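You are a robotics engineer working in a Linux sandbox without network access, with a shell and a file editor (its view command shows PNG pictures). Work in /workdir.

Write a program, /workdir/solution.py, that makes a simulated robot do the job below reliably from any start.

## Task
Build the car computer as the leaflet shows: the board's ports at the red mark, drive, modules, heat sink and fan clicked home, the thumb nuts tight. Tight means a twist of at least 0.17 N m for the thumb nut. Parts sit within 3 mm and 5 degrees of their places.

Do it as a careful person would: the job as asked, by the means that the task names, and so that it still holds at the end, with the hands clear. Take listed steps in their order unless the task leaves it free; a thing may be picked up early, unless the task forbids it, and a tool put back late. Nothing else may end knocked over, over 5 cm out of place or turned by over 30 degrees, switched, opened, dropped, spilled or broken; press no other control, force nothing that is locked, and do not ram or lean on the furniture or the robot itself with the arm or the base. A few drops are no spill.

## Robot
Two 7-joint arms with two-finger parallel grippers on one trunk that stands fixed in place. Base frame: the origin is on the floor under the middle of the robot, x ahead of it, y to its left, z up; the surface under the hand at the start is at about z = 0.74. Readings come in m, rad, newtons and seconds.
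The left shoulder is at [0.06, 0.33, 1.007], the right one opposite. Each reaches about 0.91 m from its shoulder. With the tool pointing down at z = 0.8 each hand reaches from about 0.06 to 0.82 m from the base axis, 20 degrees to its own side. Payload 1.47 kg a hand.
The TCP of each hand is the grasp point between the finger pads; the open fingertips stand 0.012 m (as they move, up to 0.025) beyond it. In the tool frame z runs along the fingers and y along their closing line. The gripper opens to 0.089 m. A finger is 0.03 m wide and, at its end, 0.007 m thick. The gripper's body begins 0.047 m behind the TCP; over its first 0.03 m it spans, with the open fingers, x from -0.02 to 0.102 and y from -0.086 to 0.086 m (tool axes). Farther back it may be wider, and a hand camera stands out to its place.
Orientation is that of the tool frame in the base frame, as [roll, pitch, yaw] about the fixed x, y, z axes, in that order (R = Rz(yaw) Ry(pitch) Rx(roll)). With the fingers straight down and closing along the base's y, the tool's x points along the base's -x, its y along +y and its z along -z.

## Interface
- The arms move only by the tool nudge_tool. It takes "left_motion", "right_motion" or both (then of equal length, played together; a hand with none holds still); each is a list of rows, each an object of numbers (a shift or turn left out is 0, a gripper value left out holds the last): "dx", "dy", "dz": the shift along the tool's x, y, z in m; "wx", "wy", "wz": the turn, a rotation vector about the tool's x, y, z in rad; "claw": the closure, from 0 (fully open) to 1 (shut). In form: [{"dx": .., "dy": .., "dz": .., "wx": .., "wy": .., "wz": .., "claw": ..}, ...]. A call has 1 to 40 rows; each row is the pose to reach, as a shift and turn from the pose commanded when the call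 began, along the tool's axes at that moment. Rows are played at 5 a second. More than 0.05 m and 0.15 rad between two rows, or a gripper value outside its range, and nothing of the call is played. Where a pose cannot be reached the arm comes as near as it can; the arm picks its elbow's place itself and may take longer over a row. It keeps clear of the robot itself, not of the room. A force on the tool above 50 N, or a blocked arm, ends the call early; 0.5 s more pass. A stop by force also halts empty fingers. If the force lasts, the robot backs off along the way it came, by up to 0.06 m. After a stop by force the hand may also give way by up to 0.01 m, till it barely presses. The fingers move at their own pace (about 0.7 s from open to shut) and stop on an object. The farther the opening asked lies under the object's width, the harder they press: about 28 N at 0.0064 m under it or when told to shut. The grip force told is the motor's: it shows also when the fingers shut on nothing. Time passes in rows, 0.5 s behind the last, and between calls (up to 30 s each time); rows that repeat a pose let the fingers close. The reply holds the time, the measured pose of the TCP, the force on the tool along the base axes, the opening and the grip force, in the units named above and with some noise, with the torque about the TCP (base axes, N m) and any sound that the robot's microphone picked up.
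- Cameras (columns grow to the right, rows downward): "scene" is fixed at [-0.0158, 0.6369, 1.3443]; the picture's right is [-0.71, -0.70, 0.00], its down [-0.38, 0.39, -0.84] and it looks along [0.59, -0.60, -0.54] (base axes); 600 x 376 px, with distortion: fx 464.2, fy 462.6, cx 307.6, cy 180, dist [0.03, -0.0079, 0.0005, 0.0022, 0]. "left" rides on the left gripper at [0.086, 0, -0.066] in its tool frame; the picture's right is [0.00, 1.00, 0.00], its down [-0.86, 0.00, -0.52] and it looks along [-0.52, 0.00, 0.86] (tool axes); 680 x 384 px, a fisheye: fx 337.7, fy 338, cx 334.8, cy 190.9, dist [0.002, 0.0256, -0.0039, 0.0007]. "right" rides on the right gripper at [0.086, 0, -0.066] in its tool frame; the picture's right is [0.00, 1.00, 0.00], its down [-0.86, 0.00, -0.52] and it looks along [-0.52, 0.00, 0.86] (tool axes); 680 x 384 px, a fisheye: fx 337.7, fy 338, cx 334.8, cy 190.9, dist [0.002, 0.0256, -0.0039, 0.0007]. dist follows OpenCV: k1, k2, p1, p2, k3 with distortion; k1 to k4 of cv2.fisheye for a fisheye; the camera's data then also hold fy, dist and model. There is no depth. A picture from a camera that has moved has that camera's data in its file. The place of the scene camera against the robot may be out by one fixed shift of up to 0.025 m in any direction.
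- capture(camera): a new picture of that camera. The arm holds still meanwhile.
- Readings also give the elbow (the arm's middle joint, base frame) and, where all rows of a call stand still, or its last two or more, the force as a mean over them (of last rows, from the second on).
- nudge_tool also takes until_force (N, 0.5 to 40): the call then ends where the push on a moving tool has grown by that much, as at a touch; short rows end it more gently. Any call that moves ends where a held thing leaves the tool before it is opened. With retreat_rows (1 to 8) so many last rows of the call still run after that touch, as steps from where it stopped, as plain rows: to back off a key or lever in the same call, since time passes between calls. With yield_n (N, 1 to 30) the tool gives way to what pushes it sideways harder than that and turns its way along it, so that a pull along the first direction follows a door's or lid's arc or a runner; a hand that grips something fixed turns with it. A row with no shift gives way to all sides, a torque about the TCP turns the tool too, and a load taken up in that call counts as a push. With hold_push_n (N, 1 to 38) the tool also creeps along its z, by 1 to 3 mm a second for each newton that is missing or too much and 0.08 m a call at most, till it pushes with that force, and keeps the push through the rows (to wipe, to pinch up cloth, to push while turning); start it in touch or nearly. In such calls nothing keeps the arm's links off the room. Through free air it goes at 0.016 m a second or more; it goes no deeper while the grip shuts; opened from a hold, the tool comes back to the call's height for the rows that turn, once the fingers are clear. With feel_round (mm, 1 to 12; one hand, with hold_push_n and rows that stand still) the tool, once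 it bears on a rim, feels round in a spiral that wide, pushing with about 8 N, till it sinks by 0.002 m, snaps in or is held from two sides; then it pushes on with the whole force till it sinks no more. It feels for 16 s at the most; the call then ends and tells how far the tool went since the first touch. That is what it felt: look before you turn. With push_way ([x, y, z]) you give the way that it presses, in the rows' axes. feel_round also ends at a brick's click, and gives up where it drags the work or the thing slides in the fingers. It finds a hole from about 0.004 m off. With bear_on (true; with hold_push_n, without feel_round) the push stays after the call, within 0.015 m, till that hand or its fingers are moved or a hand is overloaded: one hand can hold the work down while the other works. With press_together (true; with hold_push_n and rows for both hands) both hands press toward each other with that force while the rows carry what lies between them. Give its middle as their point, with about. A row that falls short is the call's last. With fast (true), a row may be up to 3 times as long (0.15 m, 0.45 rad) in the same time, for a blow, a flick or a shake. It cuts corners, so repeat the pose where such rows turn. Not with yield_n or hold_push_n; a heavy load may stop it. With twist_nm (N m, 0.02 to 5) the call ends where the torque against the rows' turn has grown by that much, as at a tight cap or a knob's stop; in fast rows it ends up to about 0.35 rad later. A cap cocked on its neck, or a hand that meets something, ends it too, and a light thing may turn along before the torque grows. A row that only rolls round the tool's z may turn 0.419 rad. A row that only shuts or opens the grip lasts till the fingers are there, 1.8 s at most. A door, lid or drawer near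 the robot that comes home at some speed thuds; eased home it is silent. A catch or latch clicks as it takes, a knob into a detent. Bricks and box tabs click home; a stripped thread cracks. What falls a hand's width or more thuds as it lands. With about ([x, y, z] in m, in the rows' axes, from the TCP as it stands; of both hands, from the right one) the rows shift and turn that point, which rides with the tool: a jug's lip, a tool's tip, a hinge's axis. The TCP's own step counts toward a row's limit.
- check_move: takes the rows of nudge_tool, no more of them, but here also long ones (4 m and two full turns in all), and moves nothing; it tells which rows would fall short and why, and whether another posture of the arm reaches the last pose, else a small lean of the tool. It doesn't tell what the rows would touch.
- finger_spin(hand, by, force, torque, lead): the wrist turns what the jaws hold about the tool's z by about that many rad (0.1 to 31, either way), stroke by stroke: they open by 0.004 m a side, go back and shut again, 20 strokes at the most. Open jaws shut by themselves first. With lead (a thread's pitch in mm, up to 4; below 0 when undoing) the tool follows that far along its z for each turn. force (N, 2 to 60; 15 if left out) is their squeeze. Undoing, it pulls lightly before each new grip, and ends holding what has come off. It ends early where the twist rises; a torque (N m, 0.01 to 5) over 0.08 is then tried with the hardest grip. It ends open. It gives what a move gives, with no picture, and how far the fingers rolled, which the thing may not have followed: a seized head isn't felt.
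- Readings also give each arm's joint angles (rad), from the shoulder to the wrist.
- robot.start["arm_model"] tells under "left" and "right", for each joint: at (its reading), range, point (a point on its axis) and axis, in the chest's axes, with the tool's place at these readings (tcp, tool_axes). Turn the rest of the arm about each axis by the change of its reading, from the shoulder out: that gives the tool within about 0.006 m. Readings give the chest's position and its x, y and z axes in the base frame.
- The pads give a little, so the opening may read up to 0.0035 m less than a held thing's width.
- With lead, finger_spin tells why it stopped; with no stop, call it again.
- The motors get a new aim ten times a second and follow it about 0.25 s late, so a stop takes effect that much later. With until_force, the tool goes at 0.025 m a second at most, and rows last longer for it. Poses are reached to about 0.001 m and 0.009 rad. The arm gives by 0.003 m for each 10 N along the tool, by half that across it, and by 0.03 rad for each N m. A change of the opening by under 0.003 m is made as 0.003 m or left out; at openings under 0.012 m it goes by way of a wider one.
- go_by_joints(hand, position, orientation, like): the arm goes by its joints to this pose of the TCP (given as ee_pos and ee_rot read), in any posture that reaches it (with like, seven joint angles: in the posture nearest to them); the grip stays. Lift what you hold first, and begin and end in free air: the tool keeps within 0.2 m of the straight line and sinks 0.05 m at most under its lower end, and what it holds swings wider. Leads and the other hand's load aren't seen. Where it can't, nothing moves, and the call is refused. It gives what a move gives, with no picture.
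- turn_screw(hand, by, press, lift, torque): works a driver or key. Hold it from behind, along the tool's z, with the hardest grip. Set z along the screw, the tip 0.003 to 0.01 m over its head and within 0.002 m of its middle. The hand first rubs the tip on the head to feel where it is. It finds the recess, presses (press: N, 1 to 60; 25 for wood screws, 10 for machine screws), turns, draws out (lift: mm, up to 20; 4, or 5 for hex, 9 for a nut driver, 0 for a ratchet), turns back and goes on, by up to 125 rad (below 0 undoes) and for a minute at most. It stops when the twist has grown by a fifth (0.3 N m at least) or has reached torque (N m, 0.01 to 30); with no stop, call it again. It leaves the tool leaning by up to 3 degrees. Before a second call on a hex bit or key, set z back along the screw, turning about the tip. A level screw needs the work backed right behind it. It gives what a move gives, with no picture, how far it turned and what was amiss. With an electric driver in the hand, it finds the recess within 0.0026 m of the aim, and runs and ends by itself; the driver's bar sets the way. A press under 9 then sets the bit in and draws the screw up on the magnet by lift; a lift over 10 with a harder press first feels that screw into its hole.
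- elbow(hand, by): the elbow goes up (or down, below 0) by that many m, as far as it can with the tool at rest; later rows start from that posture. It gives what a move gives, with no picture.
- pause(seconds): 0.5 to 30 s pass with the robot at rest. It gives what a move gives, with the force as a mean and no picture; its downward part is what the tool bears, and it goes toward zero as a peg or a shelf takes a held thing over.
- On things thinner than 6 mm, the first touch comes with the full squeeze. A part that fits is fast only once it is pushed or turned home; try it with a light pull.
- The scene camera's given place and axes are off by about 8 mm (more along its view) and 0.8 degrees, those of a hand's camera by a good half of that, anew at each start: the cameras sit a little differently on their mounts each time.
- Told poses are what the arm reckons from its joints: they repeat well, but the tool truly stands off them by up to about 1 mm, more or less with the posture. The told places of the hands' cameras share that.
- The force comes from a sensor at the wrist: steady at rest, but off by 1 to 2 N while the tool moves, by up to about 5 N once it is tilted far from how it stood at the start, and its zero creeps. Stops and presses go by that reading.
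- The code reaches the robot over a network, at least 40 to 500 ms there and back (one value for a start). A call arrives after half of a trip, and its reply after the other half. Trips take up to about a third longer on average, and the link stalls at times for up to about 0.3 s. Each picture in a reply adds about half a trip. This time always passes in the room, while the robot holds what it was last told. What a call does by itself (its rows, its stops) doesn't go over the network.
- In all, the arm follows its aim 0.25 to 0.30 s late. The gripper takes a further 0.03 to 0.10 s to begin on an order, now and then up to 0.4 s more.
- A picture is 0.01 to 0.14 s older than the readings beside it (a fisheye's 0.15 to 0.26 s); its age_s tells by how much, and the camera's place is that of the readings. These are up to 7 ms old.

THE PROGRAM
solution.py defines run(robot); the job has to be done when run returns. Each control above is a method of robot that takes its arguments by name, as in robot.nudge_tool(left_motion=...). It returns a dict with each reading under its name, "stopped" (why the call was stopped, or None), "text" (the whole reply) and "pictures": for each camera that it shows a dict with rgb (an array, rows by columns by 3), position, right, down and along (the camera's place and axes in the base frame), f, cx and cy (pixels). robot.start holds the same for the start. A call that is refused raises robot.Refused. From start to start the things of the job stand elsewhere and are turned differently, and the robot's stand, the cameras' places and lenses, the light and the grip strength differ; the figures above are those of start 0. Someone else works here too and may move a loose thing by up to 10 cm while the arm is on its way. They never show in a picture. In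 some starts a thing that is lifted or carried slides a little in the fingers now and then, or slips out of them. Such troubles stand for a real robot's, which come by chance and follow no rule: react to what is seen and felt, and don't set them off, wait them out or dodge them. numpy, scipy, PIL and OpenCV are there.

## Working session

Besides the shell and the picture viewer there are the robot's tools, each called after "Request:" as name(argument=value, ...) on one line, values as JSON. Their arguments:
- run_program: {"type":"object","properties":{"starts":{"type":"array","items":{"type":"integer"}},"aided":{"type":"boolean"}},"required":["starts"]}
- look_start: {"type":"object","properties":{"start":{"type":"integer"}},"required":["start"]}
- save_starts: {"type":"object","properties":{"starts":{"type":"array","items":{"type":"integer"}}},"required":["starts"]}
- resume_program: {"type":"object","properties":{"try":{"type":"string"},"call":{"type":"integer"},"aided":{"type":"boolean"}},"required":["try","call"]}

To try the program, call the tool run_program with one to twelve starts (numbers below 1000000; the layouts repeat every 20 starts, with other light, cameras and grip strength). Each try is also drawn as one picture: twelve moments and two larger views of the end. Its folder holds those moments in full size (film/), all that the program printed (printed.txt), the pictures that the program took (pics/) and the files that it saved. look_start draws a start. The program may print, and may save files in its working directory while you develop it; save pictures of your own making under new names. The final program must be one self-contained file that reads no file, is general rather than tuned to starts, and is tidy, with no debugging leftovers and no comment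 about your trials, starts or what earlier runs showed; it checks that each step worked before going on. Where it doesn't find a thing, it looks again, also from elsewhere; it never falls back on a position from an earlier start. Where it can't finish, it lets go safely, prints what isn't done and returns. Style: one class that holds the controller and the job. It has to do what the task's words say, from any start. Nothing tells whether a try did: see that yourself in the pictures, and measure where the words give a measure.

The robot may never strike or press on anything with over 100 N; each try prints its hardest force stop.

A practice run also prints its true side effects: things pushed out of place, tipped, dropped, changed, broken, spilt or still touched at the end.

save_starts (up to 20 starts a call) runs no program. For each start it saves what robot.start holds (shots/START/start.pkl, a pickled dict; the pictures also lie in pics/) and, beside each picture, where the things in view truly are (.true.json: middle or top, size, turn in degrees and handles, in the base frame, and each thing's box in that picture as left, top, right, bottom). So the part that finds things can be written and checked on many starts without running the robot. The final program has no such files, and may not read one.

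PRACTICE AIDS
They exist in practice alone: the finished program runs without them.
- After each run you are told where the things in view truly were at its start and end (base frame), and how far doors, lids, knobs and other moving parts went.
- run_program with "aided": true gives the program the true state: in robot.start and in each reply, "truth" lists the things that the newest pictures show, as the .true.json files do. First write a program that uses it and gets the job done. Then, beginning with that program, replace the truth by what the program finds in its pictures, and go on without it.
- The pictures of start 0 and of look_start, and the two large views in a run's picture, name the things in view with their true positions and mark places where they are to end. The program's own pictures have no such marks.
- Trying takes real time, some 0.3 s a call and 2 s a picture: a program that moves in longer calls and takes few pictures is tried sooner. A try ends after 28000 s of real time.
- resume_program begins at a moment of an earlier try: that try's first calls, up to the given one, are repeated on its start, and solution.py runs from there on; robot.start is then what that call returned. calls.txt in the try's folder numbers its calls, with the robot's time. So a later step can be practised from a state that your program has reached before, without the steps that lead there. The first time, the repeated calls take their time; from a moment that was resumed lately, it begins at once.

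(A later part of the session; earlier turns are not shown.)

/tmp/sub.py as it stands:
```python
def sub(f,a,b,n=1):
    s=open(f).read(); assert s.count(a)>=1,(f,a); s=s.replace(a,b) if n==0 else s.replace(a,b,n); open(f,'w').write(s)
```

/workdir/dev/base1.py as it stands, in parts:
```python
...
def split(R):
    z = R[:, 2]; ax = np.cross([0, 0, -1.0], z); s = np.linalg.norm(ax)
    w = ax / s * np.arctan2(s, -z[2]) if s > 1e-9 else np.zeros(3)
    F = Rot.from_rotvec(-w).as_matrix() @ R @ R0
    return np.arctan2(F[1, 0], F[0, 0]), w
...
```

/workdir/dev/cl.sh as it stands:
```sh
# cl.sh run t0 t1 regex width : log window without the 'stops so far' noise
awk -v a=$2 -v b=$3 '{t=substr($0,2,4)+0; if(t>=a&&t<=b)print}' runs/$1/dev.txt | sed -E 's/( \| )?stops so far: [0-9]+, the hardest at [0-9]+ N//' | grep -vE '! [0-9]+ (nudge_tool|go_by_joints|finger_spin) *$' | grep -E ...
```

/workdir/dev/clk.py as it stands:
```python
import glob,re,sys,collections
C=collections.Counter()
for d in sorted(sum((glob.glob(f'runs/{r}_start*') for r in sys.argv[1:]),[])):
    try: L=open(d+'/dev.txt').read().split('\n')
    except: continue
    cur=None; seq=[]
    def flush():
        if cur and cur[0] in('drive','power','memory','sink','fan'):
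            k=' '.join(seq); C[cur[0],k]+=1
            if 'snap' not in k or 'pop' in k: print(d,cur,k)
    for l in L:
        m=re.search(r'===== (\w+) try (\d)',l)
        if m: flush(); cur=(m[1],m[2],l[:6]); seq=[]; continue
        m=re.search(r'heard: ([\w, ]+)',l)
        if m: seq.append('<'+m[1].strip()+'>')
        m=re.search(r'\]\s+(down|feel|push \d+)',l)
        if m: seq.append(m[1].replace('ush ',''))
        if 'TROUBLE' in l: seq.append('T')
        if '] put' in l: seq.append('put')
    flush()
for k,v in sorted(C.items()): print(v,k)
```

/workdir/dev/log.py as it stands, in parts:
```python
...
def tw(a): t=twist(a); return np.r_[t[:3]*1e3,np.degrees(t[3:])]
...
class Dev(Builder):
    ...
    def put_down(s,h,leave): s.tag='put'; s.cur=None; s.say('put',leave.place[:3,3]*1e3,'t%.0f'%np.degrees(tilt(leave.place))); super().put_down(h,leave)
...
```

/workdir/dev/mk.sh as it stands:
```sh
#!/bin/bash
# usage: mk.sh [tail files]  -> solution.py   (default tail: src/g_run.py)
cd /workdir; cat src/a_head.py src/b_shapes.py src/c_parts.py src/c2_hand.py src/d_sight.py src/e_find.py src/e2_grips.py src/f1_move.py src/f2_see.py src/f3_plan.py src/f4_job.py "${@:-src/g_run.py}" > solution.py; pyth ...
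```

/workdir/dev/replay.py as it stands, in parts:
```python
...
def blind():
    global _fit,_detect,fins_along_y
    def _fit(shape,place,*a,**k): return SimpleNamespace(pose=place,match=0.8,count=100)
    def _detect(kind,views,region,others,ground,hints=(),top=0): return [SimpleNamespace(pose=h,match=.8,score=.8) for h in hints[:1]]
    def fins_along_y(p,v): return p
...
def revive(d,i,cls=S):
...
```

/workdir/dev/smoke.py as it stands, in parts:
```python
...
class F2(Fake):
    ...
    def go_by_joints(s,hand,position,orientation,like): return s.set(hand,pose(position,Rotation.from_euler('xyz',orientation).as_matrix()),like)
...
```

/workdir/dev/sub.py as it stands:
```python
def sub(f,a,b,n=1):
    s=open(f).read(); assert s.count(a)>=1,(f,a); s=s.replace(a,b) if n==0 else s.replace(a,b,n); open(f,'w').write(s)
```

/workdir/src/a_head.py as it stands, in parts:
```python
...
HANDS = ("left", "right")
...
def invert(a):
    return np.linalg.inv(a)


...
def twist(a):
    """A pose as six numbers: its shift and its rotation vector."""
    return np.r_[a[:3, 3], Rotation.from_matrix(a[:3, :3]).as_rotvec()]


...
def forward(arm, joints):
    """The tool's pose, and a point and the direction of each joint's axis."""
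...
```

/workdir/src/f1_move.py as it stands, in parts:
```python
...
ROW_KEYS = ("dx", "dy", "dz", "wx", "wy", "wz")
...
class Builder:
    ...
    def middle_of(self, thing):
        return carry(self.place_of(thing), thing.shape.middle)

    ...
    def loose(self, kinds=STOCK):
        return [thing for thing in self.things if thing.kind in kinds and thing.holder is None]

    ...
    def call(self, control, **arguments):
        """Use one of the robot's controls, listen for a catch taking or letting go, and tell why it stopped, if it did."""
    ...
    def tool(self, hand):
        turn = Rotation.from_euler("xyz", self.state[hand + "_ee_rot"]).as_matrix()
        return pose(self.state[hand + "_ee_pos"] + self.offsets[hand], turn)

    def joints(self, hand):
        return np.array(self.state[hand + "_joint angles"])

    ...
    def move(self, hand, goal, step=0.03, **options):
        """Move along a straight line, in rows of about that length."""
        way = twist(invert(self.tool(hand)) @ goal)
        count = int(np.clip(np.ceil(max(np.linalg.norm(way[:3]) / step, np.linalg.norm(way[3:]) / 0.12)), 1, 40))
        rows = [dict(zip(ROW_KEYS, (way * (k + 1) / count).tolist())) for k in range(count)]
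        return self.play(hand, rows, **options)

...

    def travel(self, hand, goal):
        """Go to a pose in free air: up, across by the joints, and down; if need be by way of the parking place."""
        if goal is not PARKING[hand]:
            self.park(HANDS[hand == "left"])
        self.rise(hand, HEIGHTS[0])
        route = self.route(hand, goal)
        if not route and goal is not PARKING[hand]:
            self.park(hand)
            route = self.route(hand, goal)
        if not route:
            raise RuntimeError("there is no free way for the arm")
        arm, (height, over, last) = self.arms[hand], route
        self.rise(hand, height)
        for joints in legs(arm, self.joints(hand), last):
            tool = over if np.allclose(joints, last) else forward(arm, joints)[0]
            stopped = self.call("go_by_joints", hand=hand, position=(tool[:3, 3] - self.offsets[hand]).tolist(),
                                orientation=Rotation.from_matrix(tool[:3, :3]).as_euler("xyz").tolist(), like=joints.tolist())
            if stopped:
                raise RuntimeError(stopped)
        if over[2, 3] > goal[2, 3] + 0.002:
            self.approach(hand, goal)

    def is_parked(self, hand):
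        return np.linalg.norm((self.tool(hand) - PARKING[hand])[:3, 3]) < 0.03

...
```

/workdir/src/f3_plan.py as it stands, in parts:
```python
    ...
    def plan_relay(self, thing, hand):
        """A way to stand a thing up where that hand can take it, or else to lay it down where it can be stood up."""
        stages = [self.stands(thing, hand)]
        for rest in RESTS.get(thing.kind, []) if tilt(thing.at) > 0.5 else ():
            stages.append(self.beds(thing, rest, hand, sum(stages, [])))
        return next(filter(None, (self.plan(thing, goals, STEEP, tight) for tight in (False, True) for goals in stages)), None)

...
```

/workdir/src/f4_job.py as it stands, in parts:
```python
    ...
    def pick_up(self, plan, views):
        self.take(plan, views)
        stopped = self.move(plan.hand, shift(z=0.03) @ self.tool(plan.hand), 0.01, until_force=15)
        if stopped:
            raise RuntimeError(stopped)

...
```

```bash
cd /workdir; python3 dev/clk.py 026 | cut -c1-150; for d in runs/026_start*; do echo "== $(basename $d) torque-stops $(grep -c 'finger_spin.*rose to the torque' $d/dev.txt) snaps $(grep -c 'heard:.*snap' $d/dev.txt)"; grep -E "TROUBLE|CRASH|SKIP|thud|crack|pop" $d/dev.txt | cut -c1-150; done
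```

```text
runs/026_start127 ('memory', '0', '[ 347]') T
runs/026_start127 ('sink', '0', '[ 500]') T
runs/026_start127 ('fan', '0', '[ 638]') T
runs/026_start134 ('power', '0', '[ 246]') put T
runs/026_start138 ('drive', '0', '[  72]') T
runs/026_start138 ('sink', '0', '[ 387]') T
runs/026_start138 ('sink', '1', '[ 436]') T T
1 ('drive', 'T')
12 ('drive', 'down p12 <snap> p30 p12 p3')
1 ('fan', 'T')
10 ('fan', 'down p12 <snap> p30 p12 p3')
2 ('fan', 'down p12 p30 p12 p3 down feel p12 <snap> p30 p12 p3')
1 ('memory', 'T')
11 ('memory', 'down <snap> feel')
1 ('memory', 'down feel p12 <snap> p30 p12 p3')
9 ('power', 'down <snap> feel')
1 ('power', 'down feel p12 <snap> p30 p12 p3')
1 ('power', 'put T')
1 ('power', 'put down <snap> feel')
1 ('power', 'put put down <snap> feel')
2 ('sink', 'T')
1 ('sink', 'T T')
12 ('sink', 'down p12 <snap> p30 p12 p3')
== 026_start120 torque-stops 4 snaps 5
[1381] TROUBLE  the nut is not where it was
== 026_start122 torque-stops 4 snaps 5
== 026_start123 torque-stops 4 snaps 5
== 026_start125 torque-stops 4 snaps 5
[1636] TROUBLE  the nut has slipped out of the fingers
== 026_start126 torque-stops 4 snaps 5
[ 844] TROUBLE  the nut has slipped out of the fingers
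[ 917] TROUBLE  the nut has slipped out of the fingers
[1419] TROUBLE  go_by_joints was refused: it found no way there; nothing moved
[1434] TROUBLE in recover go_by_joints was refused: it found no way there; nothing moved
[1781] TROUBLE  the nut has slipped out of the fingers
== 026_start127 torque-stops 4 snaps 5
[ 393] TROUBLE  the memory has slipped out of the fingers
[ 543] TROUBLE  the sink has slipped out of the fingers
[ 668] TROUBLE  the fan has been moved
== 026_start129 torque-stops 4 snaps 5
== 026_start131 torque-stops 4 snaps 5
== 026_start132 torque-stops 4 snaps 5
== 026_start133 torque-stops 4 snaps 5
[1433] TROUBLE  the nut has been moved
[1493] TROUBLE  the nut has been moved
[1558] TROUBLE  go_by_joints was refused: it found no way there; nothing moved
[1646] TROUBLE  go_by_joints was refused: it found no way there; nothing moved
== 026_start134 torque-stops 4 snaps 5
[ 294] TROUBLE  go_by_joints was refused: it found no way there; nothing moved
== 026_start138 torque-stops 4 snaps 5
[ 135] TROUBLE  the drive has slipped out of the fingers
[ 419] TROUBLE  the sink has slipped out of the fingers
[ 467] TROUBLE  stopped in row 3 (left hand): the held thing left the tool; the commanded pose is now the measured one
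[ 468] TROUBLE in recover the sink has slipped out of the fingers
[ 787] TROUBLE  the spacer has slipped out of the fingers
[ 844]     ! 572 nudge_tool heard: thud
[ 845] TROUBLE  stopped (right hand): the held thing left the tool; the commanded pose is now the measured one
[ 901]     ! 612 go_by_joints heard: thud | stopped (right hand): the held thing left the tool; the commanded pose is now the measured one
[ 901] TROUBLE  stopped (right hand): the held thing left the tool; the commanded pose is now the measured one
```

View /workdir/runs/026_start138/film.png

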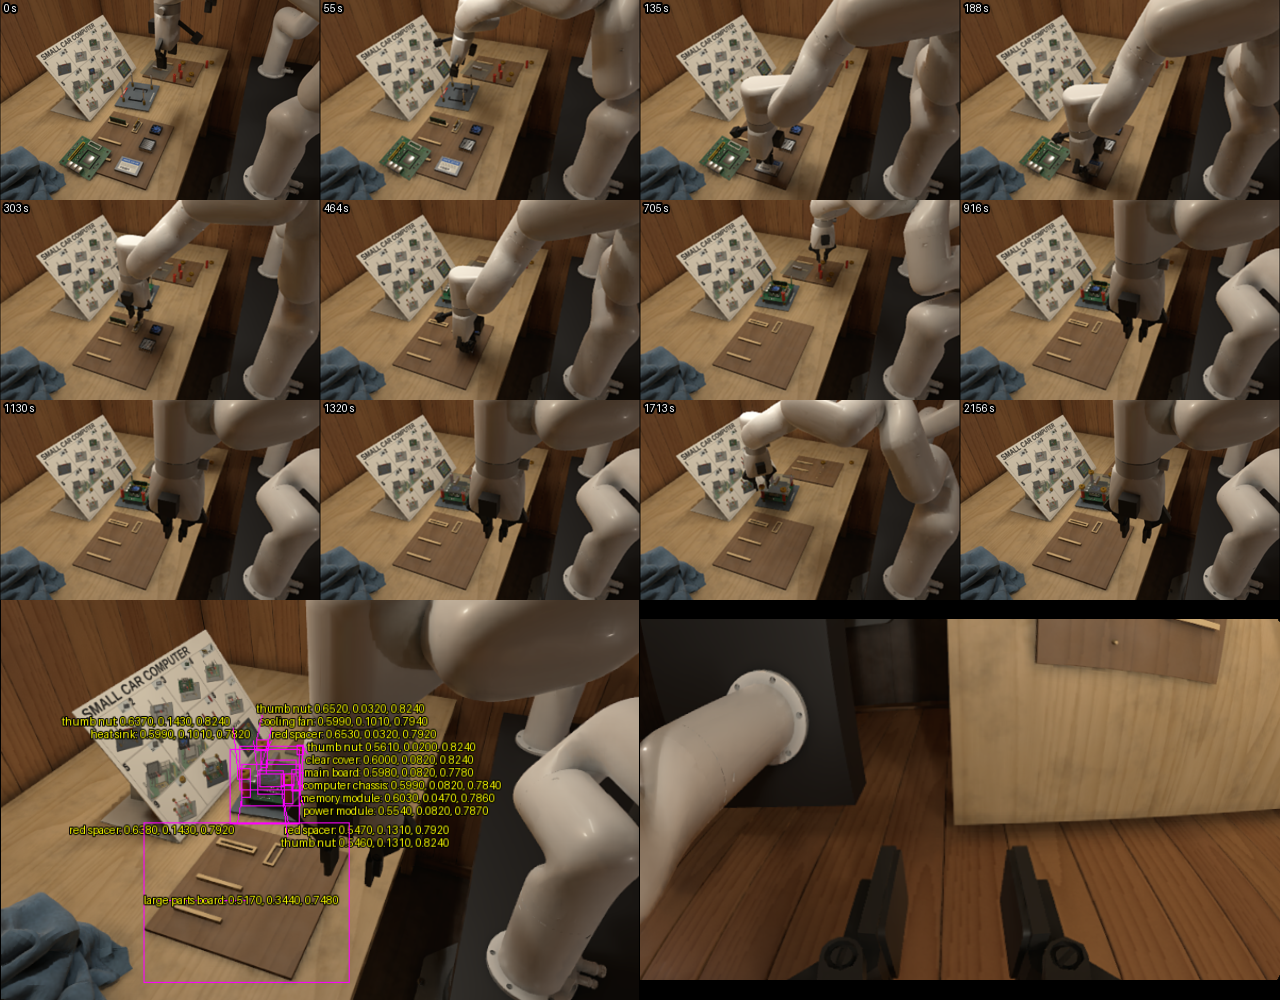

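```bash
cd /workdir && bash dev/cl.sh 026_start126 1380 1500 "." 170 | grep -v "find" | head -40; echo; bash dev/cl.sh 026_start133 1390 1720 "." 190 | head -60; echo; bash dev/cl.sh 026_start134 246 340 "." 170
```

```text
[1389] take nut right c1.1 w25 d8 slant 12/34 open 39/39 v107
[1416]   last 0.79/48 [-0.2  0.1 -0.9  0.   0.  -0. ]  w 24.4
[1418] put [ 495.  -167.6  740. ] t0
[1419] TROUBLE  go_by_joints was refused: it found no way there; nothing moved
[1421] look_round [ 572.4 -307.6  870.1] v 108
[1434] TROUBLE in recover go_by_joints was refused: it found no way there; nothing moved
[1435] look_round [ 574.1 -172.1  928.7] v 109
[1445]   chassis [630.3  82.4 739.5] 113.4 
[1445] ===== nut try 2 call 775
[1445] put [ 573.1 -286.9  746. ] t45
[1458]   load 0.68/0.77/49 SLID [-1.5  0.   1.7  0.  -0.1  0. ] 
[1463] inspect nut v 113
[1479] take nut right c0.0 w25 d11 slant 0/0 open 39/39 v115
[1499]   last 0.87/54 [ 0.6 -0.1 -0.2  0.   0.1  0. ]  w 24.8

[1390]   confirm v94 0.85/54 [ 0.6 -0.2  0.   0.2  0.6  0. ]  seat 
[1390] ===== nut try 0 call 637
[1390] inspect nut v 95
[1406]   find nut  | rest [0.38, 0.38]
[1406]   findTOP nut 0.43(0.48)[ 374 -187  750] t31 | rest [0.15, 0.0]
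[1406] take nut right c0.7 w25 d8 slant 22/11 open 39/39 v97
[1433]   last 0.25/54 [ 0.9 -0.7  0.4  0.   0.   0. ]  w 38.4
[1433] TROUBLE  the nut has been moved
[1437] look_round [ 387.9 -166.8  815.6] v 98
[1451]   chassis [506.2  40.4 739.7] -168.1 
[1451] ===== nut try 1 call 665
[1451] inspect nut v 101
[1467]   find nut  | rest [0.35, 0.35]
[1467]   findTOP nut 0.42(0.47)[ 376 -185  751] t54 | rest [0.22, 0.14]
[1467] take nut right c1.7 w25 d7 slant 9/45 open 39/39 v103
[1493]   last 0.27/60 [ 0.3 -0.2  0.7 -0.  -0.1 -0. ]  w 38.8
[1493] TROUBLE  the nut has been moved
[1497] look_round [ 356.1 -197.3  816.4] v 104
[1511]   chassis [506.2  40.4 739.7] -168.1 
[1511] ===== nut try 2 call 693
[1511] inspect nut v 107
[1528]   find nut 0.71(0.80)[ 377 -186  753] t90 | rest [0.18]
[1528] take nut right c5.6 w25 d5 slant 22/67 open 39/39 v109
[1554]   last 0.84/54 [ 0.3  0.4 -0.2 -0.  -0.1 -0. ]  w 23.9
[1556] put [ 444.3 -184.6  748. ] t0
[1558] TROUBLE  go_by_joints was refused: it found no way there; nothing moved
[1560] look_round [ 356.8 -186.   869.3] v 110
[1580]   chassis [506.2  40.4 739.7] -168.1 
[1580] ===== nut try 3 call 730
[1580] put [ 384.6 -186.2  752.6] t90
[1591]   load 0.76/0.76/41  [-0.  -0.   0.1 -0.  -0.1 -0. ] 
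[1597] inspect nut v 114
[1616]   find nut 0.69(0.78)[ 377 -186  753] t90 | rest [0.13]
[1616] take nut right c6.6 w25 d5 slant 22/67 open 39/39 v116
[1643]   last 0.84/54 [ 0.1  0.4 -0.1  0.  -0.  -0. ]  w 23.9
[1645] put [ 444.3 -184.6  748. ] t0
[1646] TROUBLE  go_by_joints was refused: it found no way there; nothing moved
[1649] look_round [ 358.2 -185.9  870.1] v 117
[1668]   chassis [506.2  40.4 739.7] -168.1 
[1668] ===== nut try 4 call 777
[1668] put [ 384.8 -186.2  752.7] t90
[1680]   load 0.74/0.74/41  [ 0. -0.  0.  0.  0.  0.] 
[1686] inspect nut v 121
[1704]   find nut 0.69(0.77)[ 377 -186  753] t90 | rest []
[1704] take nut right c9.0 w25 d5 slant 22/68 open 39/39 v123

[ 246]   confirm v26 0.73/668 [-0.6  0.2  0.6 -0.1  0.1 -0. ]  seat 
[ 246] ===== power try 0 call 142
[ 246] inspect power v 27
[ 262]   find power 0.59(0.71)[625 254 754] t90 | rest [0.24, 0.24]
[ 262] take power left c6.9 w44 d5 slant 45/45 open 58/58 v29
[ 291]   last 0.72/124 [-0.3  0.6  0.7 -0.1  0.2 -0.1]  w 44.0
[ 293] put [445.6 192.8 740. ] t0
[ 294] TROUBLE  go_by_joints was refused: it found no way there; nothing moved
[ 299] look_round [621.  242.3 870.5] v 30
[ 322]   chassis [652.1  17.8 740. ] -94.9 
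[ 322] ===== power try 1 call 185
[ 322] put [629.9 269.9 753.5] t90
[ 340]   load 0.42/0.44/92  [-0.4 -0.1 -0.3  0.  -0.  -0. ] 
```

```bash
cd /workdir && ls runs/026_start133; grep -n "refus" runs/026_start133/calls.txt | cut -c1-400 | head; sed -n 1,5p runs/026_start133/calls.txt | cut -c1-300; cat dev/replay.py; grep -m3 'finger_spin' runs/026_start133/dev.txt | cut -c1-400
```

```text
calls.txt
dev.txt
film
film.png
log.pkl
pics
printed.txt
solution.py
1 0.8 s nudge_tool
2 1.0 s capture
3 1.9 s nudge_tool
4 2.0 s capture
5 4.4 s go_by_joints
# offline: rebuild a Builder from a logged view and run parts of the job on the fake robot
exec(open('dev/dims.py').read()); exec(open('dev/fake.py').read())
exec(open('dev/log.py').read().replace("open('dev.txt','w')","sys.stdout").replace("'log.pkl'","'/tmp/log.pkl'"))
REAL=_fit,_detect
def blind():
    global _fit,_detect,fins_along_y
    def _fit(shape,place,*a,**k): return SimpleNamespace(pose=place,match=0.8,count=100)
    def _detect(kind,views,region,others,ground,hints=(),top=0): return [SimpleNamespace(pose=h,match=.8,score=.8) for h in hints[:1]]
    def fins_along_y(p,v): return p
W=[0]
class F2(Fake):
    def set(s,h,T,q): super().set(h,T,q); s.r['text']=''; s.r['clock']+=1; return s.r
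    def nudge_tool(s,**k):
        import io,contextlib
        with contextlib.redirect_stdout(io.StringIO()): super().nudge_tool(**k)
        h='left' if 'left_motion' in k else 'right'
        if k[h+'_motion'][0].get('claw')==1: s.r[h+'_gripper_width']=W[0]
        if k.get('hold_push_n',0)>20: s.r['text']='heard: snap'
        return s.r
    def go_by_joints(s,hand,position,orientation,like):
        q0=np.array(s.r[hand+'_joint angles']); q1=np.array(like); P=np.array([forward(s.arms[hand],q)[0][:3,3] for q in np.linspace(q0,q1,41)])
        d=P[-1]-P[0]; t=np.clip((P-P[0])@d/(d@d+1e-12),0,1); dev=np.linalg.norm(P-P[0]-t[:,None]*d,axis=1).max(); sag=min(P[0,2],P[-1,2])-P[:,2].min()
        if sag>0.02 or dev>0.1 or VERB: print('   GO',hand,'sag %.0f dev %.0f'%(sag*1e3,dev*1e3),q0,q1,P[0]*1e3,P[-1]*1e3)
        return s.set(hand,pose(position,Rotation.from_euler('xyz',orientation).as_matrix()),like)
    def finger_spin(s,**k): s.r=dict(s.r,stopped='the torque'); return s.r
    def elbow(s,**k): return s.r
VERB=False
class S(Dev):
    def take(s,p,v): W[0]=p.grip.width; super().take(p,v)
    def chassis_places(s,*a): return []
def revive(d,i,cls=S):
    L=pickle.load(open(d+'/log.pkl','rb')); n=int(d.split('start')[1])%20; f=F2(n); s=cls(Spy(f)); s.things=[]; s.views=[]
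    for h in HANDS:
        s.eyes[h]=L['eyes'][h]; s.state=f.set(h,PARKING[h],posture(s.arms[h],PARKING[h]))
    v=L['views'][i]; T=[s.add(k,p) for k,p,h in v['things']]; s.room,s.chassis=T[:2]; s.mats=T[2:4]
    s.state=f.set(v['hand'],v['tool'],posture(s.arms[v['hand']],v['tool'])); f.r[v['hand']+'_gripper_width']=v['opening']
    for t,(k,p,h) in zip(T,v['things']):
        if h in HANDS: t.holder=h; t.at=invert(v['tool'])@t.at; t.grip=SimpleNamespace(width=v['opening'],at=t.at)
        elif h: s.put(t,p,next(o for o in T if o.kind==h))
    return s
def step(s,k,f=0):
    kind,onto,seat,rim=STEPS[k]; s.mount(kind,next(t for t in s.things if t.kind==onto),shift(*np.array(seat)*MM),rim*MM,f)
[ 872]     ! 546 finger_spin fingers rolled: 18.675 | strokes: 7
[ 941]     ! 547 finger_spin fingers rolled: 18.85 | strokes: 7
[ 961]     ! 548 finger_spin fingers rolled: 0.192 | strokes: 2 | stopped: the twist at the wrist rose to the torque asked for
```

```bash
cd /workdir && cat dev/fake.py | head -60; cat > dev/ref.py <<'EOF'
exec(open('dev/replay.py').read())
VERB=True; blind()
for d,i,kind in (('runs/026_start133',109,'nut'),('runs/026_start134',29,'power'),('runs/026_start126',107,'nut')):
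    print('#####',d)
    s=revive(d,i); h=[h for h in HANDS if not s.is_parked(h)][0]
    t=min(s.loose([kind]),key=lambda t:np.linalg.norm(s.middle_of(t)-s.tool(h)[:3,3]))
    np.set_printoptions(precision=2)
    r=s.plan_relay(t,h)
    s.pick_up(r,[]); print('--- put'); s.put_down(r.hand,r.leave)
EOF
OMP_NUM_THREADS=1 python3 dev/ref.py 2>&1 | cut -c1-220; python3 - <<'EOF'
import pickle,numpy as np
s=pickle.load(open('/workdir/shots/0/start.pkl','rb'))
print(np.array(s['arm_model']['right']['range']).round(2).tolist())
EOF
```

```text
# kinematic stand-in for the robot (no pictures)
class Fake:
    class Refused(Exception): pass
    def __init__(s,n):
        s.start=pickle.load(open(f'shots/{n}/start.pkl','rb')); s.r=dict(s.start); s.n=0
        s.arms={h:make_arm(s.start['arm_model'][h],np.array(s.start['chest position'])) for h in HANDS}
    def set(s,h,T,q):
        s.r=dict(s.r); s.r[h+'_ee_pos']=T[:3,3]; s.r[h+'_ee_rot']=Rotation.from_matrix(T[:3,:3]).as_euler('xyz'); s.r['stopped']=None
        if q is not None: s.r[h+'_joint angles']=q
        return s.r
    def go_by_joints(s,hand,position,orientation,like):
        print('   go',hand,np.array(position),np.array(like)); return s.set(hand,pose(position,Rotation.from_euler('xyz',orientation).as_matrix()),like)
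    def nudge_tool(s,**k):
        h='left' if 'left_motion' in k else 'right'; rows=k[h+'_motion']; d=np.array([rows[-1].get(x,0) for x in ROW_KEYS])
        T=pose(s.r[h+'_ee_pos'],Rotation.from_euler('xyz',s.r[h+'_ee_rot']).as_matrix())@pose(d[:3],d[3:])
        if d.any(): print('   nudge',h,T[:3,3])
        s.set(h,T,posture(s.arms[h],T))
        if 'claw' in rows[0]: s.r[h+'_gripper_width']=(1-rows[0]['claw'])*FULL_OPENING
        return s.r
    def capture(s,camera): return s.start
##### runs/026_start133
[   3] take nut right c5.7 w25 d5 slant 22/67 open 39/39 v0
   GO right sag 0 dev 0 [ 0.41 -0.63  0.16  3.01 -0.27  0.43 -2.36] [ 0.41 -0.62  0.16  3.01 -0.26  0.43 -2.37] [ 339.2  -186.6   870.01] [ 340.04 -186.41  870.01]
[  11]   last 0.80/100 [ 0.  0. -0.  0.  0. -0.]  w 25.0
--- put
[  12] put [ 444.32 -184.57  748.02] t0
   GO right sag 29 dev 29 [ 0.36 -0.55  0.16  2.97 -0.28  0.39 -2.39] [ 1.    0.4  -0.11  2.12 -0.91  1.5   2.58] [ 357.2  -186.32  870.01] [ 437.76 -168.74  870.  ]
[  16]   load 0.80/0.80/100  [ 0. -0.  0.  0.  0. -0.] 
##### runs/026_start134
[   3] take power left c6.9 w44 d5 slant 45/45 open 58/58 v0
   GO left sag 0 dev 0 [ 0.63  0.54 -0.18  1.73 -0.75  1.16  2.15] [ 0.63  0.53 -0.18  1.74 -0.76  1.16  2.15] [611.66 211.93 870.  ] [611.46 211.81 870.  ]
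[  11]   last 0.80/100 [-0.  0.  0. -0. -0.  0.]  w 44.0
--- put
[  12] put [445.62 192.76 740.  ] t0
   GO left sag 0 dev 16 [ 0.57  0.52 -0.18  1.76 -0.79  1.11  2.13] [ 0.73 -0.04  0.01  2.52 -1.04  0.96 -0.85] [621.09 242.14 870.  ] [429.29 176.43 870.01]
[  16]   load 0.80/0.80/100  [-0.  0.  0. -0. -0. -0.] 
##### runs/026_start126
[   3] take nut right c1.1 w25 d8 slant 12/34 open 39/39 v0
   GO right sag 0 dev 0 [-0.09  0.26  0.04  2.01  0.25  0.9   1.36] [-0.09  0.27  0.04  2.    0.25  0.9   1.36] [ 573.2 -317.   870. ] [ 573.28 -317.01  870.  ]
[  11]   last 0.80/100 [ 0.  0.  0. -0. -0. -0.]  w 25.0
--- put
[  12] put [ 495.03 -142.63  740.02] t0
   GO right sag 12 dev 18 [-0.07  0.26  0.04  2.01  0.25  0.89  1.38] [ 0.16 -0.03  0.2   2.69 -0.23 -0.11  0.2 ] [ 573.23 -307.87  870.  ] [ 491.59 -144.18  870.11]
[  16]   load 0.80/0.80/100  [-0.  0. -0. -0. -0.  0.] 
[[-3.05, 3.05], [-2.02, 2.06], [-3.05, 3.05], [-0.05, 3.16], [-3.05, 3.05], [-1.66, 3.11], [-3.05, 3.05]]
```

```bash
cd /workdir && awk '$2>286 && $2<303' runs/026_start134/calls.txt; echo; awk '$2>1414 && $2<1440' runs/026_start126/calls.txt; echo;  awk '$2>1550 && $2<1563' runs/026_start133/calls.txt; cat dev/mkstate.py; cat dev/e.py | head -30; grep -l "found no way" runs/02*/dev.txt runs/019*/dev.txt | while read f; do echo $f; grep -B3 "found no way" $f | cut -c1-110 | head -12; done
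```

```text
164 286.3 s nudge_tool
165 287.2 s nudge_tool
166 289.7 s nudge_tool
167 291.3 s nudge_tool
168 293.2 s nudge_tool
169 294.5 s nudge_tool
170 296.8 s nudge_tool
171 299.1 s nudge_tool
172 302.1 s go_by_joints

752 1414.5 s nudge_tool
753 1415.7 s nudge_tool
754 1417.5 s nudge_tool
755 1418.7 s nudge_tool
756 1420.7 s nudge_tool
757 1421.9 s nudge_tool
758 1424.5 s go_by_joints
759 1426.9 s go_by_joints
760 1430.3 s go_by_joints
761 1433.5 s go_by_joints
762 1434.3 s nudge_tool
763 1434.3 s capture
764 1435.4 s nudge_tool
765 1436.4 s go_by_joints
766 1437.2 s nudge_tool
767 1437.3 s capture

712 1550.5 s nudge_tool
713 1553.4 s nudge_tool
714 1554.5 s nudge_tool
715 1556.3 s nudge_tool
716 1557.6 s nudge_tool
717 1560.0 s nudge_tool
718 1561.3 s nudge_tool
# usage: mkstate.py run_dir view  -> dev/state.py (lets a Dev be rebuilt in a resumed run)
exec(open('dev/dims.py').read())
import base64
d,i=sys.argv[1],int(sys.argv[2]); L=pickle.load(open(d+'/log.pkl','rb')); n=int(d.split('start')[1])%20
st=pickle.load(open(f'shots/{n}/start.pkl','rb'))
S=dict(things=[(k,p.tolist(),h) for k,p,h in L['views'][i]['things']],tool=L['views'][i]['tool'].tolist(),eyes={h:(e.mount.tolist(),[w.tolist() for w in e.wood]) for h,e in L['eyes'].items()},offsets={h:o.tolist() for h,o in L['offsets'].items()},arm=st['arm_model'],chest=list(st['chest position']))
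open('dev/state.py','w').write('\nSTATE='+repr(S)+'''
def revive(robot):
    robot.start['arm_model']=STATE['arm']; robot.start['chest position']=STATE['chest']; s=Dev(Spy(robot)); s.things=[]
    for h in HANDS: s.eyes[h].mount=np.array(STATE['eyes'][h][0]); s.eyes[h].wood=[np.array(w) for w in STATE['eyes'][h][1]]; s.offsets[h]=np.array(STATE['offsets'][h])
    T=[s.add(k,np.array(p)) for k,p,h in STATE['things']]; s.room,s.chassis=T[:2]; s.mats=T[2:4]
    for t,(k,p,h) in zip(T,STATE['things']):
        if h in HANDS: t.holder=h; t.at=invert(np.array(STATE['tool']))@t.at; t.grip=SimpleNamespace(width=s.opening(h),at=t.at)
        elif h: s.put(t,np.array(p),next(o for o in T if o.kind==h))
    return s
''')

def run(robot):
    s=revive(robot); global TRIES; TRIES=3
    try:
        for kind,onto,seat,rim in STEPS[3:4]:
            s.first=0; s.persist(functools.partial(s.mount,kind,next(t for t in s.things if t.kind==onto),shift(*np.array(seat)*MM),rim*MM))
    finally: s.save()
runs/023_start86/dev.txt
[1243] take nut right c1.1 w25 d8 slant 12/34 open 39/39 v95
[1270]   last 0.75/48 [-0.3  0.1 -0.9  0.   0.  -0. ] <[0 1 0] t46/47> w 24.4
[1272] put [ 494.4 -164.7  740. ] t0
[1273] TROUBLE  go_by_joints was refused: it found no way there; nothing moved
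runs/026_start126/dev.txt
[1389] take nut right c1.1 w25 d8 slant 12/34 open 39/39 v107
[1416]   last 0.79/48 [-0.2  0.1 -0.9  0.   0.  -0. ]  w 24.4
[1418] put [ 495.  -167.6  740. ] t0
[1419] TROUBLE  go_by_joints was refused: it found no way there; nothing moved
[1421] look_round [ 572.4 -307.6  870.1] v 108
[1434] TROUBLE in recover go_by_joints was refused: it found no way there; nothing moved
runs/026_start133/dev.txt
[1528] take nut right c5.6 w25 d5 slant 22/67 open 39/39 v109
[1554]   last 0.84/54 [ 0.3  0.4 -0.2 -0.  -0.1 -0. ]  w 23.9
[1556] put [ 444.3 -184.6  748. ] t0
[1558] TROUBLE  go_by_joints was refused: it found no way there; nothing moved
--
[1616] take nut right c6.6 w25 d5 slant 22/67 open 39/39 v116
[1643]   last 0.84/54 [ 0.1  0.4 -0.1  0.  -0.  -0. ]  w 23.9
[1645] put [ 444.3 -184.6  748. ] t0
[1646] TROUBLE  go_by_joints was refused: it found no way there; nothing moved
runs/026_start134/dev.txt
[ 262] take power left c6.9 w44 d5 slant 45/45 open 58/58 v29
[ 291]   last 0.72/124 [-0.3  0.6  0.7 -0.1  0.2 -0.1]  w 44.0
[ 293] put [445.6 192.8 740. ] t0
[ 294] TROUBLE  go_by_joints was refused: it found no way there; nothing moved
```

```bash
cd /workdir && python3 dev/mkstate.py runs/026_start134 29 && cat > dev/e.py <<'EOF'

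def run(robot):
    s=revive(robot); h='left'; arm=s.arms[h]; np.set_printoptions(precision=2)
    q0=s.joints(h); q1=np.array([0.73,-0.04,0.01,2.52,-1.04,0.96,-0.85]); print('q0',q0,s.tool(h)[:3,3])
    def go(q,like=True):
        T=forward(arm,q)[0]
        try:
            s.state=robot.go_by_joints(hand=h,position=T[:3,3].tolist(),orientation=Rotation.from_matrix(T[:3,:3]).as_euler('xyz').tolist(),**(dict(like=q.tolist()) if like else {}))
            print('went',q,'->',s.joints(h),s.state['stopped']); return True
        except robot.Refused as e: print('refused',q,e); return False
    def rows(qs):
        return [dict(zip(ROW_KEYS,twist(invert(s.tool(h))@forward(arm,q)[0]).tolist())) for q in qs]
    for n in (8,):
        r=robot.check_move(left_motion=rows(np.linspace(q0,q1,n+1)[1:])); print('check',[l for l in r['text'].split('\n') if not l.startswith(('left_','right_','chest'))])
    if go(q1): go(q0)
    for q in np.linspace(q0,q1,9)[1:]:
        if not go(q):
            s.move(h,forward(arm,q)[0]); print('nudged',s.joints(h),tw(invert(forward(arm,q)[0])@s.tool(h)),[l for l in s.state['text'].split('\n') if not l.startswith(('left_','right_','chest'))])
    print('back'); go(q0)
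    for q in np.linspace(s.joints(h),q0,9)[1:]:
        s.move(h,forward(arm,q)[0]); print('nudged',q,s.joints(h),tw(invert(forward(arm,q)[0])@s.tool(h)))
EOF
dev/mk.sh dev/log.py dev/state.py dev/e.py
```

```text
(no output)
```

Request:
resume_program(try="026_start134", call=169)

```text
start 134: the program ran to its end; ended at 318 s after 19 calls; force stops 0; side effects: cc supply is still touched; picture: runs/027_start134/film.png
truly, at the start (base frame, m): computer chassis middle [0.652, 0.019, 0.784], turned -95.0 degrees; main board middle [0.718, 0.372, 0.766], turned 144.0 degrees; clear cover middle [0.697, -0.188, 0.768], turned -10.0 degrees; red spacer middle [0.569, -0.088, 0.746], turned -16.0 degrees; red spacer middle [0.58, -0.199, 0.769], turned -90.0 degrees; red spacer middle [0.57, -0.232, 0.769], turned 29.0 degrees; red spacer middle [0.46, -0.314, 0.746], turned -77.0 degrees; disk drive middle [0.545, 0.373, 0.753], turned -90.0 degrees; heat sink middle [0.545, 0.275, 0.757], turned -90.0 degrees; cooling fan middle [0.545, 0.195, 0.754], turned -90.0 degrees; memory module middle [0.695, 0.21, 0.763], turned -90.0 degrees; power module middle [0.625, 0.255, 0.753], turned -18.0 degrees; thumb nut middle [0.481, -0.129, 0.75], turned 161.0 degrees; thumb nut middle [0.522, -0.199, 0.755], turned -90.0 degrees; thumb nut middle [0.546, -0.28, 0.755], turned -178.0 degrees; thumb nut middle [0.446, -0.275, 0.747], turned -97.0 degrees
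truly, at the end (base frame, m): computer chassis middle [0.652, 0.019, 0.784], turned -95.0 degrees; main board middle [0.653, 0.019, 0.778], turned -95.0 degrees; clear cover middle [0.697, -0.188, 0.768], turned -10.0 degrees; red spacer middle [0.569, -0.088, 0.746], turned -16.0 degrees; red spacer middle [0.58, -0.199, 0.769], turned -90.0 degrees; red spacer middle [0.57, -0.232, 0.769], turned 29.0 degrees; red spacer middle [0.46, -0.314, 0.746], turned -77.0 degrees; disk drive middle [0.652, 0.019, 0.754], turned -95.0 degrees; heat sink middle [0.545, 0.275, 0.757], turned -90.0 degrees; cooling fan middle [0.545, 0.195, 0.754], turned -90.0 degrees; memory module middle [0.695, 0.21, 0.763], turned -90.0 degrees; power module middle [0.625, 0.256, 0.847], turned -18.0 degrees; thumb nut middle [0.481, -0.129, 0.75], turned 161.0 degrees; thumb nut middle [0.522, -0.199, 0.755], turned -90.0 degrees; thumb nut middle [0.546, -0.28, 0.755], turned -178.0 degrees; thumb nut middle [0.446, -0.275, 0.747], turned -97.0 degrees
q0 [ 0.6   0.52 -0.21  1.77 -0.77  1.1   2.12] [0.62 0.24 0.87]
check ["left hand would fall short: row 8 (row 8: the arm would meet the robot's body; short by 0.004 m and 0.925 rad; another posture of the arm reaches the last pose)"]
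refused [ 0.73 -0.04  0.01  2.52 -1.04  0.96 -0.85] it found no way there; nothing moved
went [ 0.61  0.45 -0.19  1.86 -0.81  1.09  1.74] -> [ 0.59  0.45 -0.15  1.86 -0.82  1.09  1.75] None
went [ 0.63  0.38 -0.16  1.96 -0.84  1.07  1.37] -> [ 0.62  0.38 -0.15  1.96 -0.84  1.07  1.38] None
went [ 0.65  0.31 -0.13  2.05 -0.87  1.05  1.  ] -> [ 0.62  0.31 -0.1   2.05 -0.88  1.06  1.01] None
went [ 0.66  0.24 -0.1   2.15 -0.91  1.03  0.63] -> [ 0.61  0.24 -0.05  2.15 -0.92  1.04  0.64] None
went [ 0.68  0.17 -0.07  2.24 -0.94  1.01  0.26] -> [ 0.61  0.16 -0.01  2.24 -0.95  1.02  0.26] None
went [ 0.7   0.1  -0.05  2.33 -0.97  1.   -0.11] -> [ 0.62  0.1   0.03  2.33 -0.98  1.   -0.1 ] None
went [ 0.71  0.03 -0.02  2.43 -1.01  0.98 -0.48] -> [ 0.63  0.03  0.07  2.43 -1.01  0.98 -0.48] None
went [ 0.73 -0.04  0.01  2.52 -1.04  0.96 -0.85] -> [ 0.65 -0.04  0.09  2.52 -1.03  0.96 -0.86] None
back
refused [ 0.6   0.52 -0.21  1.77 -0.77  1.1   2.12] it found no way there; nothing moved
nudged [ 0.64  0.03  0.05  2.43 -1.    0.97 -0.49] [ 0.62  0.03  0.07  2.42 -1.01  0.98 -0.48] [-0.29 -0.99 -0.17  0.21 -0.39  0.05]
nudged [ 0.63  0.1   0.01  2.33 -0.97  0.99 -0.11] [ 0.59  0.1   0.05  2.33 -0.97  0.99 -0.12] [-0.48  0.9   0.66 -0.09  0.03  0.21]
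nudged [ 0.63  0.17 -0.02  2.24 -0.93  1.01  0.26] [ 0.58  0.17  0.02  2.24 -0.94  1.01  0.26] [ 0.88 -0.47  0.05 -0.21  0.08 -0.46]
nudged [ 0.62  0.24 -0.06  2.15 -0.9   1.03  0.63] [ 0.65  0.23 -0.09  2.15 -0.9   1.02  0.62] [-0.62  0.51 -0.19 -0.06  0.18  0.46]
nudged [ 0.62  0.31 -0.1   2.05 -0.87  1.05  1.  ] [ 0.65  0.31 -0.13  2.05 -0.86  1.04  1.  ] [ 0.3   0.39 -0.05  0.12  0.07 -0.22]
nudged [ 0.61  0.38 -0.14  1.96 -0.84  1.07  1.37] [ 0.65  0.38 -0.18  1.97 -0.83  1.05  1.37] [-0.5  -1.13 -0.07  0.02  0.13  0.01]
nudged [ 0.6   0.45 -0.18  1.86 -0.81  1.08  1.74] [ 0.65  0.45 -0.24  1.86 -0.78  1.07  1.73] [ 0.55  0.65 -0.23  0.02 -0.08  0.06]
nudged [ 0.6   0.52 -0.21  1.77 -0.77  1.1   2.12] [ 0.67  0.53 -0.3   1.77 -0.73  1.08  2.09] [-0.26 -0.15 -0.05  0.21  0.09  0.03]
```

```bash
cd /workdir && python3 - <<'EOF'
exec(open('dev/sub.py').read())
sub('src/f1_move.py','''            tool = over if np.allclose(joints, last) else forward(arm, joints)[0]
            stopped = self.call("go_by_joints", hand=hand, position=(tool[:3, 3] - self.offsets[hand]).tolist(),
                                orientation=Rotation.from_matrix(tool[:3, :3]).as_euler("xyz").tolist(), like=joints.tolist())
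            if stopped:
''','''            stopped = self.cross(hand, joints, over if np.allclose(joints, last) else forward(arm, joints)[0])
            if stopped:
''')
sub('src/f1_move.py','''    def travel(self, hand, goal):
''','''    def cross(self, hand, joints, tool, halvings=3):
        """Go by the joints to a posture and its pose; where the robot finds no way, go half of it first."""
        try:
            return self.call("go_by_joints", hand=hand, position=(tool[:3, 3] - self.offsets[hand]).tolist(),
                             orientation=Rotation.from_matrix(tool[:3, :3]).as_euler("xyz").tolist(), like=joints.tolist())
        except RuntimeError:
            if not halvings:
                raise
        middle = (self.joints(hand) + joints) / 2
        return (self.cross(hand, middle, forward(self.arms[hand], middle)[0], halvings - 1)
                or self.cross(hand, joints, tool, halvings - 1))

    def travel(self, hand, goal):
''')
EOF
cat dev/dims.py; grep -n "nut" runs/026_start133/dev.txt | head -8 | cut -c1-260
```

```text
import sys,pickle,time
exec(''.join(open(f'src/{f}.py').read() for f in ('a_head','b_shapes','c_parts','c2_hand','d_sight','e_find','e2_grips','f1_move','f2_see','f3_plan','f4_job')))
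np.set_printoptions(precision=2,suppress=True,linewidth=170)
NOM=pose([0.0864,0,-0.0664],[-0.426,-0.426,1.5284])
def mkview(pic,tool,eye,opening=0.089):
    v=make_view(pic,tool,eye,opening); v.rgb=pic['rgb']; return v
def load5():
    L=pickle.load(open('runs/004_start5/log.pkl','rb')); C=pickle.load(open('dev/corr5.pkl','rb')); V=[]
    for l,c in zip(L,C):
        p=l['pic']; u,_,v=np.linalg.svd(np.c_[p['right'],p['down'],p['along']]); cam=pose(p['position'],u@v)@pose(c[:3],c[3:])
        r=l['read']; h=l['hand']; tool=pose(r[h+'_ee_pos'],Rotation.from_euler('xyz',r[h+'_ee_rot']).as_matrix())
        w=mkview(p,tool,SimpleNamespace(mount=invert(tool)@cam),r[h+'_gripper_width']); w.tag=l['tag']; w.hand=h; V.append(w)
    return V
def fmask(v):
    w=v.opening*500; t=tip_length(v.opening)*1e3
    return make_shape(both_ways(box(None,-18,18,w-2,w+16,t-50,t+2)+box(None,-18,18,w-8,w+50,t-90,t-36)))
def edges_of(shape,T,v,R,extra=(),mask=True):
    e=visible_edges(shape,T,v,([(fmask(v),v.tool)] if mask else [])+list(extra)); e.off,e.w=match_edges(shape,e,v,R); e.uv=e.pixels; return e
def fitdims(solids,T,Vs,freeze=(),iters=10,flat=True,extra=(),sd0=0.001,ties=(),fixz=False,vs=1,Rs=(6,5,4,4,3,3,3,2,2,2,2,2,2,2)):
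    solids=[(c,r,l.copy(),h.copy()) for c,r,l,h in solids]; s0=np.array([np.r_[l,h] for _,_,l,h in solids])
    for it in range(iters):
        sh=make_shape(solids,1.5); R=Rs[it]; A=[];b=[];ws=[]; n=len(solids); M=[]
        for vi,v in enumerate(Vs):
            m=edges_of(sh,T,v,R,extra); M.append(m); G=m.slope; J=np.zeros((len(G),6+6*n+6*len(Vs))); J[:,:3]=G; J[:,3:6]=np.cross(m.points,G); J[:,6+6*n+6*vi:12+6*n+6*vi]=J[:,:6]
            own=m.owner; lo,hi=sh.low[own],sh.high[own]; f=(m.points-lo)/np.maximum(hi-lo,1e-6)
            for k in range(3):
                J[np.arange(len(own)),6+6*own+k]=G[:,k]*(1-f[:,k]); J[np.arange(len(own)),9+6*own+k]=G[:,k]*f[:,k]
            A.append(J);b.append(m.off);ws.append(m.w)
        A=np.vstack(A);b=np.concatenate(b);w0=np.concatenate(ws); x=np.zeros(A.shape[1]); cur=np.array([np.r_[l,h] for _,_,l,h in solids])
        sd=np.full((n,6),sd0 if it>=2 else 1e-6)
        for i,k in freeze: sd[i,k]=1e-7
        pri=np.r_[1e-2,1e-2,1e-7 if fixz else 1e-2,[1e-6 if flat else 1]*2,1,sd.ravel(),np.tile([1e-4*vs]*3+[3e-4]*3,len(Vs))]; mu=np.r_[np.zeros(6),(s0-cur).ravel(),np.zeros(6*len(Vs))]
        for _ in range(4):
            w=w0/(1+((A@x-b)/(R*0.25))**2); H=A.T@(A*w[:,None])+np.diag(1/pri**2); 
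            for i,(c,r,l,h) in enumerate(solids):
                cs=[]
                if r: e=np.zeros(len(x)); e[6+6*i+np.array([0,3,1,4])]=[-1,1,1,-1]; cs.append(e)
                if h[2]-l[2]<1e-4: e=np.zeros(len(x)); e[6+6*i+np.array([2,5])]=[-1,1]; cs.append(e)
                for e in cs: H+=np.outer(e,e)*1e14
            for (i,k),(j,l),s in ties:
                e=np.zeros(len(x)); e[6+6*i+k]=1; e[6+6*j+l]=-s; H+=np.outer(e,e)*1e14
            x=np.linalg.solve(H,A.T@(w*b)+mu/pri**2)
        T=T@pose(x[:3],x[3:6]); cur=cur+x[6:6+6*n].reshape(n,6); solids=[(c,r,q[:3],q[3:]) for (c,r,_,_),q in zip(solids,cur)]
    print('pose',T[:3,3]*1e3,np.degrees(heading(T)).round(2),'tilt',np.degrees(tilt(T)).round(2),'rms',np.sqrt(np.average((A@x-b)**2,weights=w)).round(2))
    se=np.sqrt(np.diag(np.linalg.inv(H)))[6:6+6*n].reshape(n,6)
    for (c,r,l,h),e in zip(solids,se):
        v=np.c_[l,h].ravel()*1e3; e=np.c_[e[:3],e[3:]].ravel()
        print('  ',c,'rod' if r else 'box',' '.join(f'{a:.1f}'+('?' if q>4e-4 else '') for a,q in zip(v,e)))
    return T,solids,M
def overlay(v,m,size=(600,420),zmax=7):
    c=(m.uv.min(0)+m.uv.max(0))/2; z=min(min(np.array(size)/(np.ptp(m.uv,axis=0)+16)),zmax); A=np.array([[-z,0,size[0]/2+z*c[0]],[0,-z,size[1]/2+z*c[1]]])
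    im=cv2.warpAffine((255*(np.clip(v.image[...,::-1],0,255)/255.)**0.7).astype(np.uint8),A,size,flags=cv2.INTER_CUBIC)
    for p,o,w in zip(m.uv,m.off,m.w):
        q=A@np.r_[p,1]; cv2.circle(im,(int(q[0]*16),int(q[1]*16)),12,(255,255,0) if abs(o)<0.8 and w>0.2 else (255,0,255),-1,cv2.LINE_AA,4)
    return im
def grid(ims,cols,f='pics/m.png'):
    while len(ims)%cols: ims.append(np.zeros_like(ims[0]))
    cv2.imwrite(f,np.vstack([np.hstack(ims[i:i+cols]) for i in range(0,len(ims),cols)]))
def crop(v,P,r,size=(400,300)):
    c=project(v,np.array(P)); d=np.linalg.norm(camera_of(v)[:3,3]-P); z=size[0]/(2*r/d*338)
    A=np.array([[-z,0,size[0]/2+z*c[0]],[0,-z,size[1]/2+z*c[1]]])
    return cv2.warpAffine((255*(np.clip(v.image[...,::-1],0,255)/255.)**0.7).astype(np.uint8),A,size,flags=cv2.INTER_CUBIC)
def P0(x,y,z,yaw): return shift(x,y,z)@spin(z=np.radians(yaw))
def symties(i): return [((i,0),(i,3),-1),((i,1),(i,4),-1)]
NAMES={'computer chassis':'chassis','main board':'board','clear cover':'cover','red spacer':'spacer','disk drive':'drive','heat sink':'sink','cooling fan':'fan','memory module':'memory','power module':'power','thumb nut':'nut'}
def truth(n):
    import json,glob
    out={}
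    for t in json.load(open(glob.glob(f'shots/{n%20}/pics/*scene*.true.json')[0]))['things']: out.setdefault(NAMES[t['name']],[]).append(t)
    return out
def loadlog(f):
    L=pickle.load(open(f,'rb')); eyes={h:SimpleNamespace(mount=MOUNT.copy(),wood=[]) for h in HANDS}; V=[]
    for l in L:
        if 'tool' not in l:
            r=l['read']; h=l['hand']; l['tool']=pose(r[h+'_ee_pos'],Rotation.from_euler('xyz',r[h+'_ee_rot']).as_matrix()); l['opening']=r[h+'_gripper_width']
        v=mkview(l['pic'],l['tool'],eyes[l['hand']],l['opening']); v.tag=l['tag']; v.hand=l['hand']; v.truth=l.get('truth'); learn_wood(v); V.append(v)
    return V,eyes
LOGS={5:'runs/004_start5/log.pkl',1:'runs/006_start1/log.pkl',3:'runs/006_start3/log.pkl',10:'runs/006_start10/log.pkl',13:'runs/006_start13/log.pkl'}
def loadrun(d):
    import glob,json
    L=pickle.load(open(d+'/log.pkl','rb')); L=L['views'] if isinstance(L,dict) else L
    F=sorted([f for f in glob.glob(d+'/pics/*.png') if not f.split('/')[-1].startswith('000') and 'scene' not in f],key=lambda f:int(f.split('/')[-1].split('_')[0]))
    eyes={h:SimpleNamespace(mount=MOUNT.copy(),wood=[]) for h in HANDS}; V=[]
    for l,f in zip(L,F[-len(L):] if len(F)>len(L) else F):
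        p=json.load(open(f[:-3]+'json')); p['rgb']=cv2.imread(f)[...,::-1]
        v=mkview(p,l['tool'],eyes[l['hand']],l['opening']); v.tag=l['tag']; v.hand=l['hand']; v.file=f; v.meta=l
        if 'mount' in l: v.eye.mount=l['mount']
        if l['tag'] in('chassis','survey'): learn_wood(v)
        V.append(v)
    return V,eyes
NEW=[20,21,22,23,24,26,27,28,30,32,34]
9:[  72]   find nut 0.89(0.96)[ 335 -355  748] t0 0.86(0.93)[ 346 -236  748] t0 0.83(0.93)[ 402 -116  756] t0 0.44(0.50)[ 373 -186  748] t0 | rest [0.24, 0.2]
149:[ 758] ===== nut try 0 call 508
150:[ 758] inspect nut v 77
151:[ 773]   find nut 0.87(0.95)[ 402 -116  756] t0 | rest [0.25, 0.15]
152:[ 773] take nut right c0.4 w25 d11 slant 0/0 open 39/39 v79
164:[ 963] ===== nut try 0 call 551
165:[ 963] inspect nut v 83
166:[ 982]   find nut 0.87(0.95)[ 345 -236  748] t0 | rest [0.04]
```

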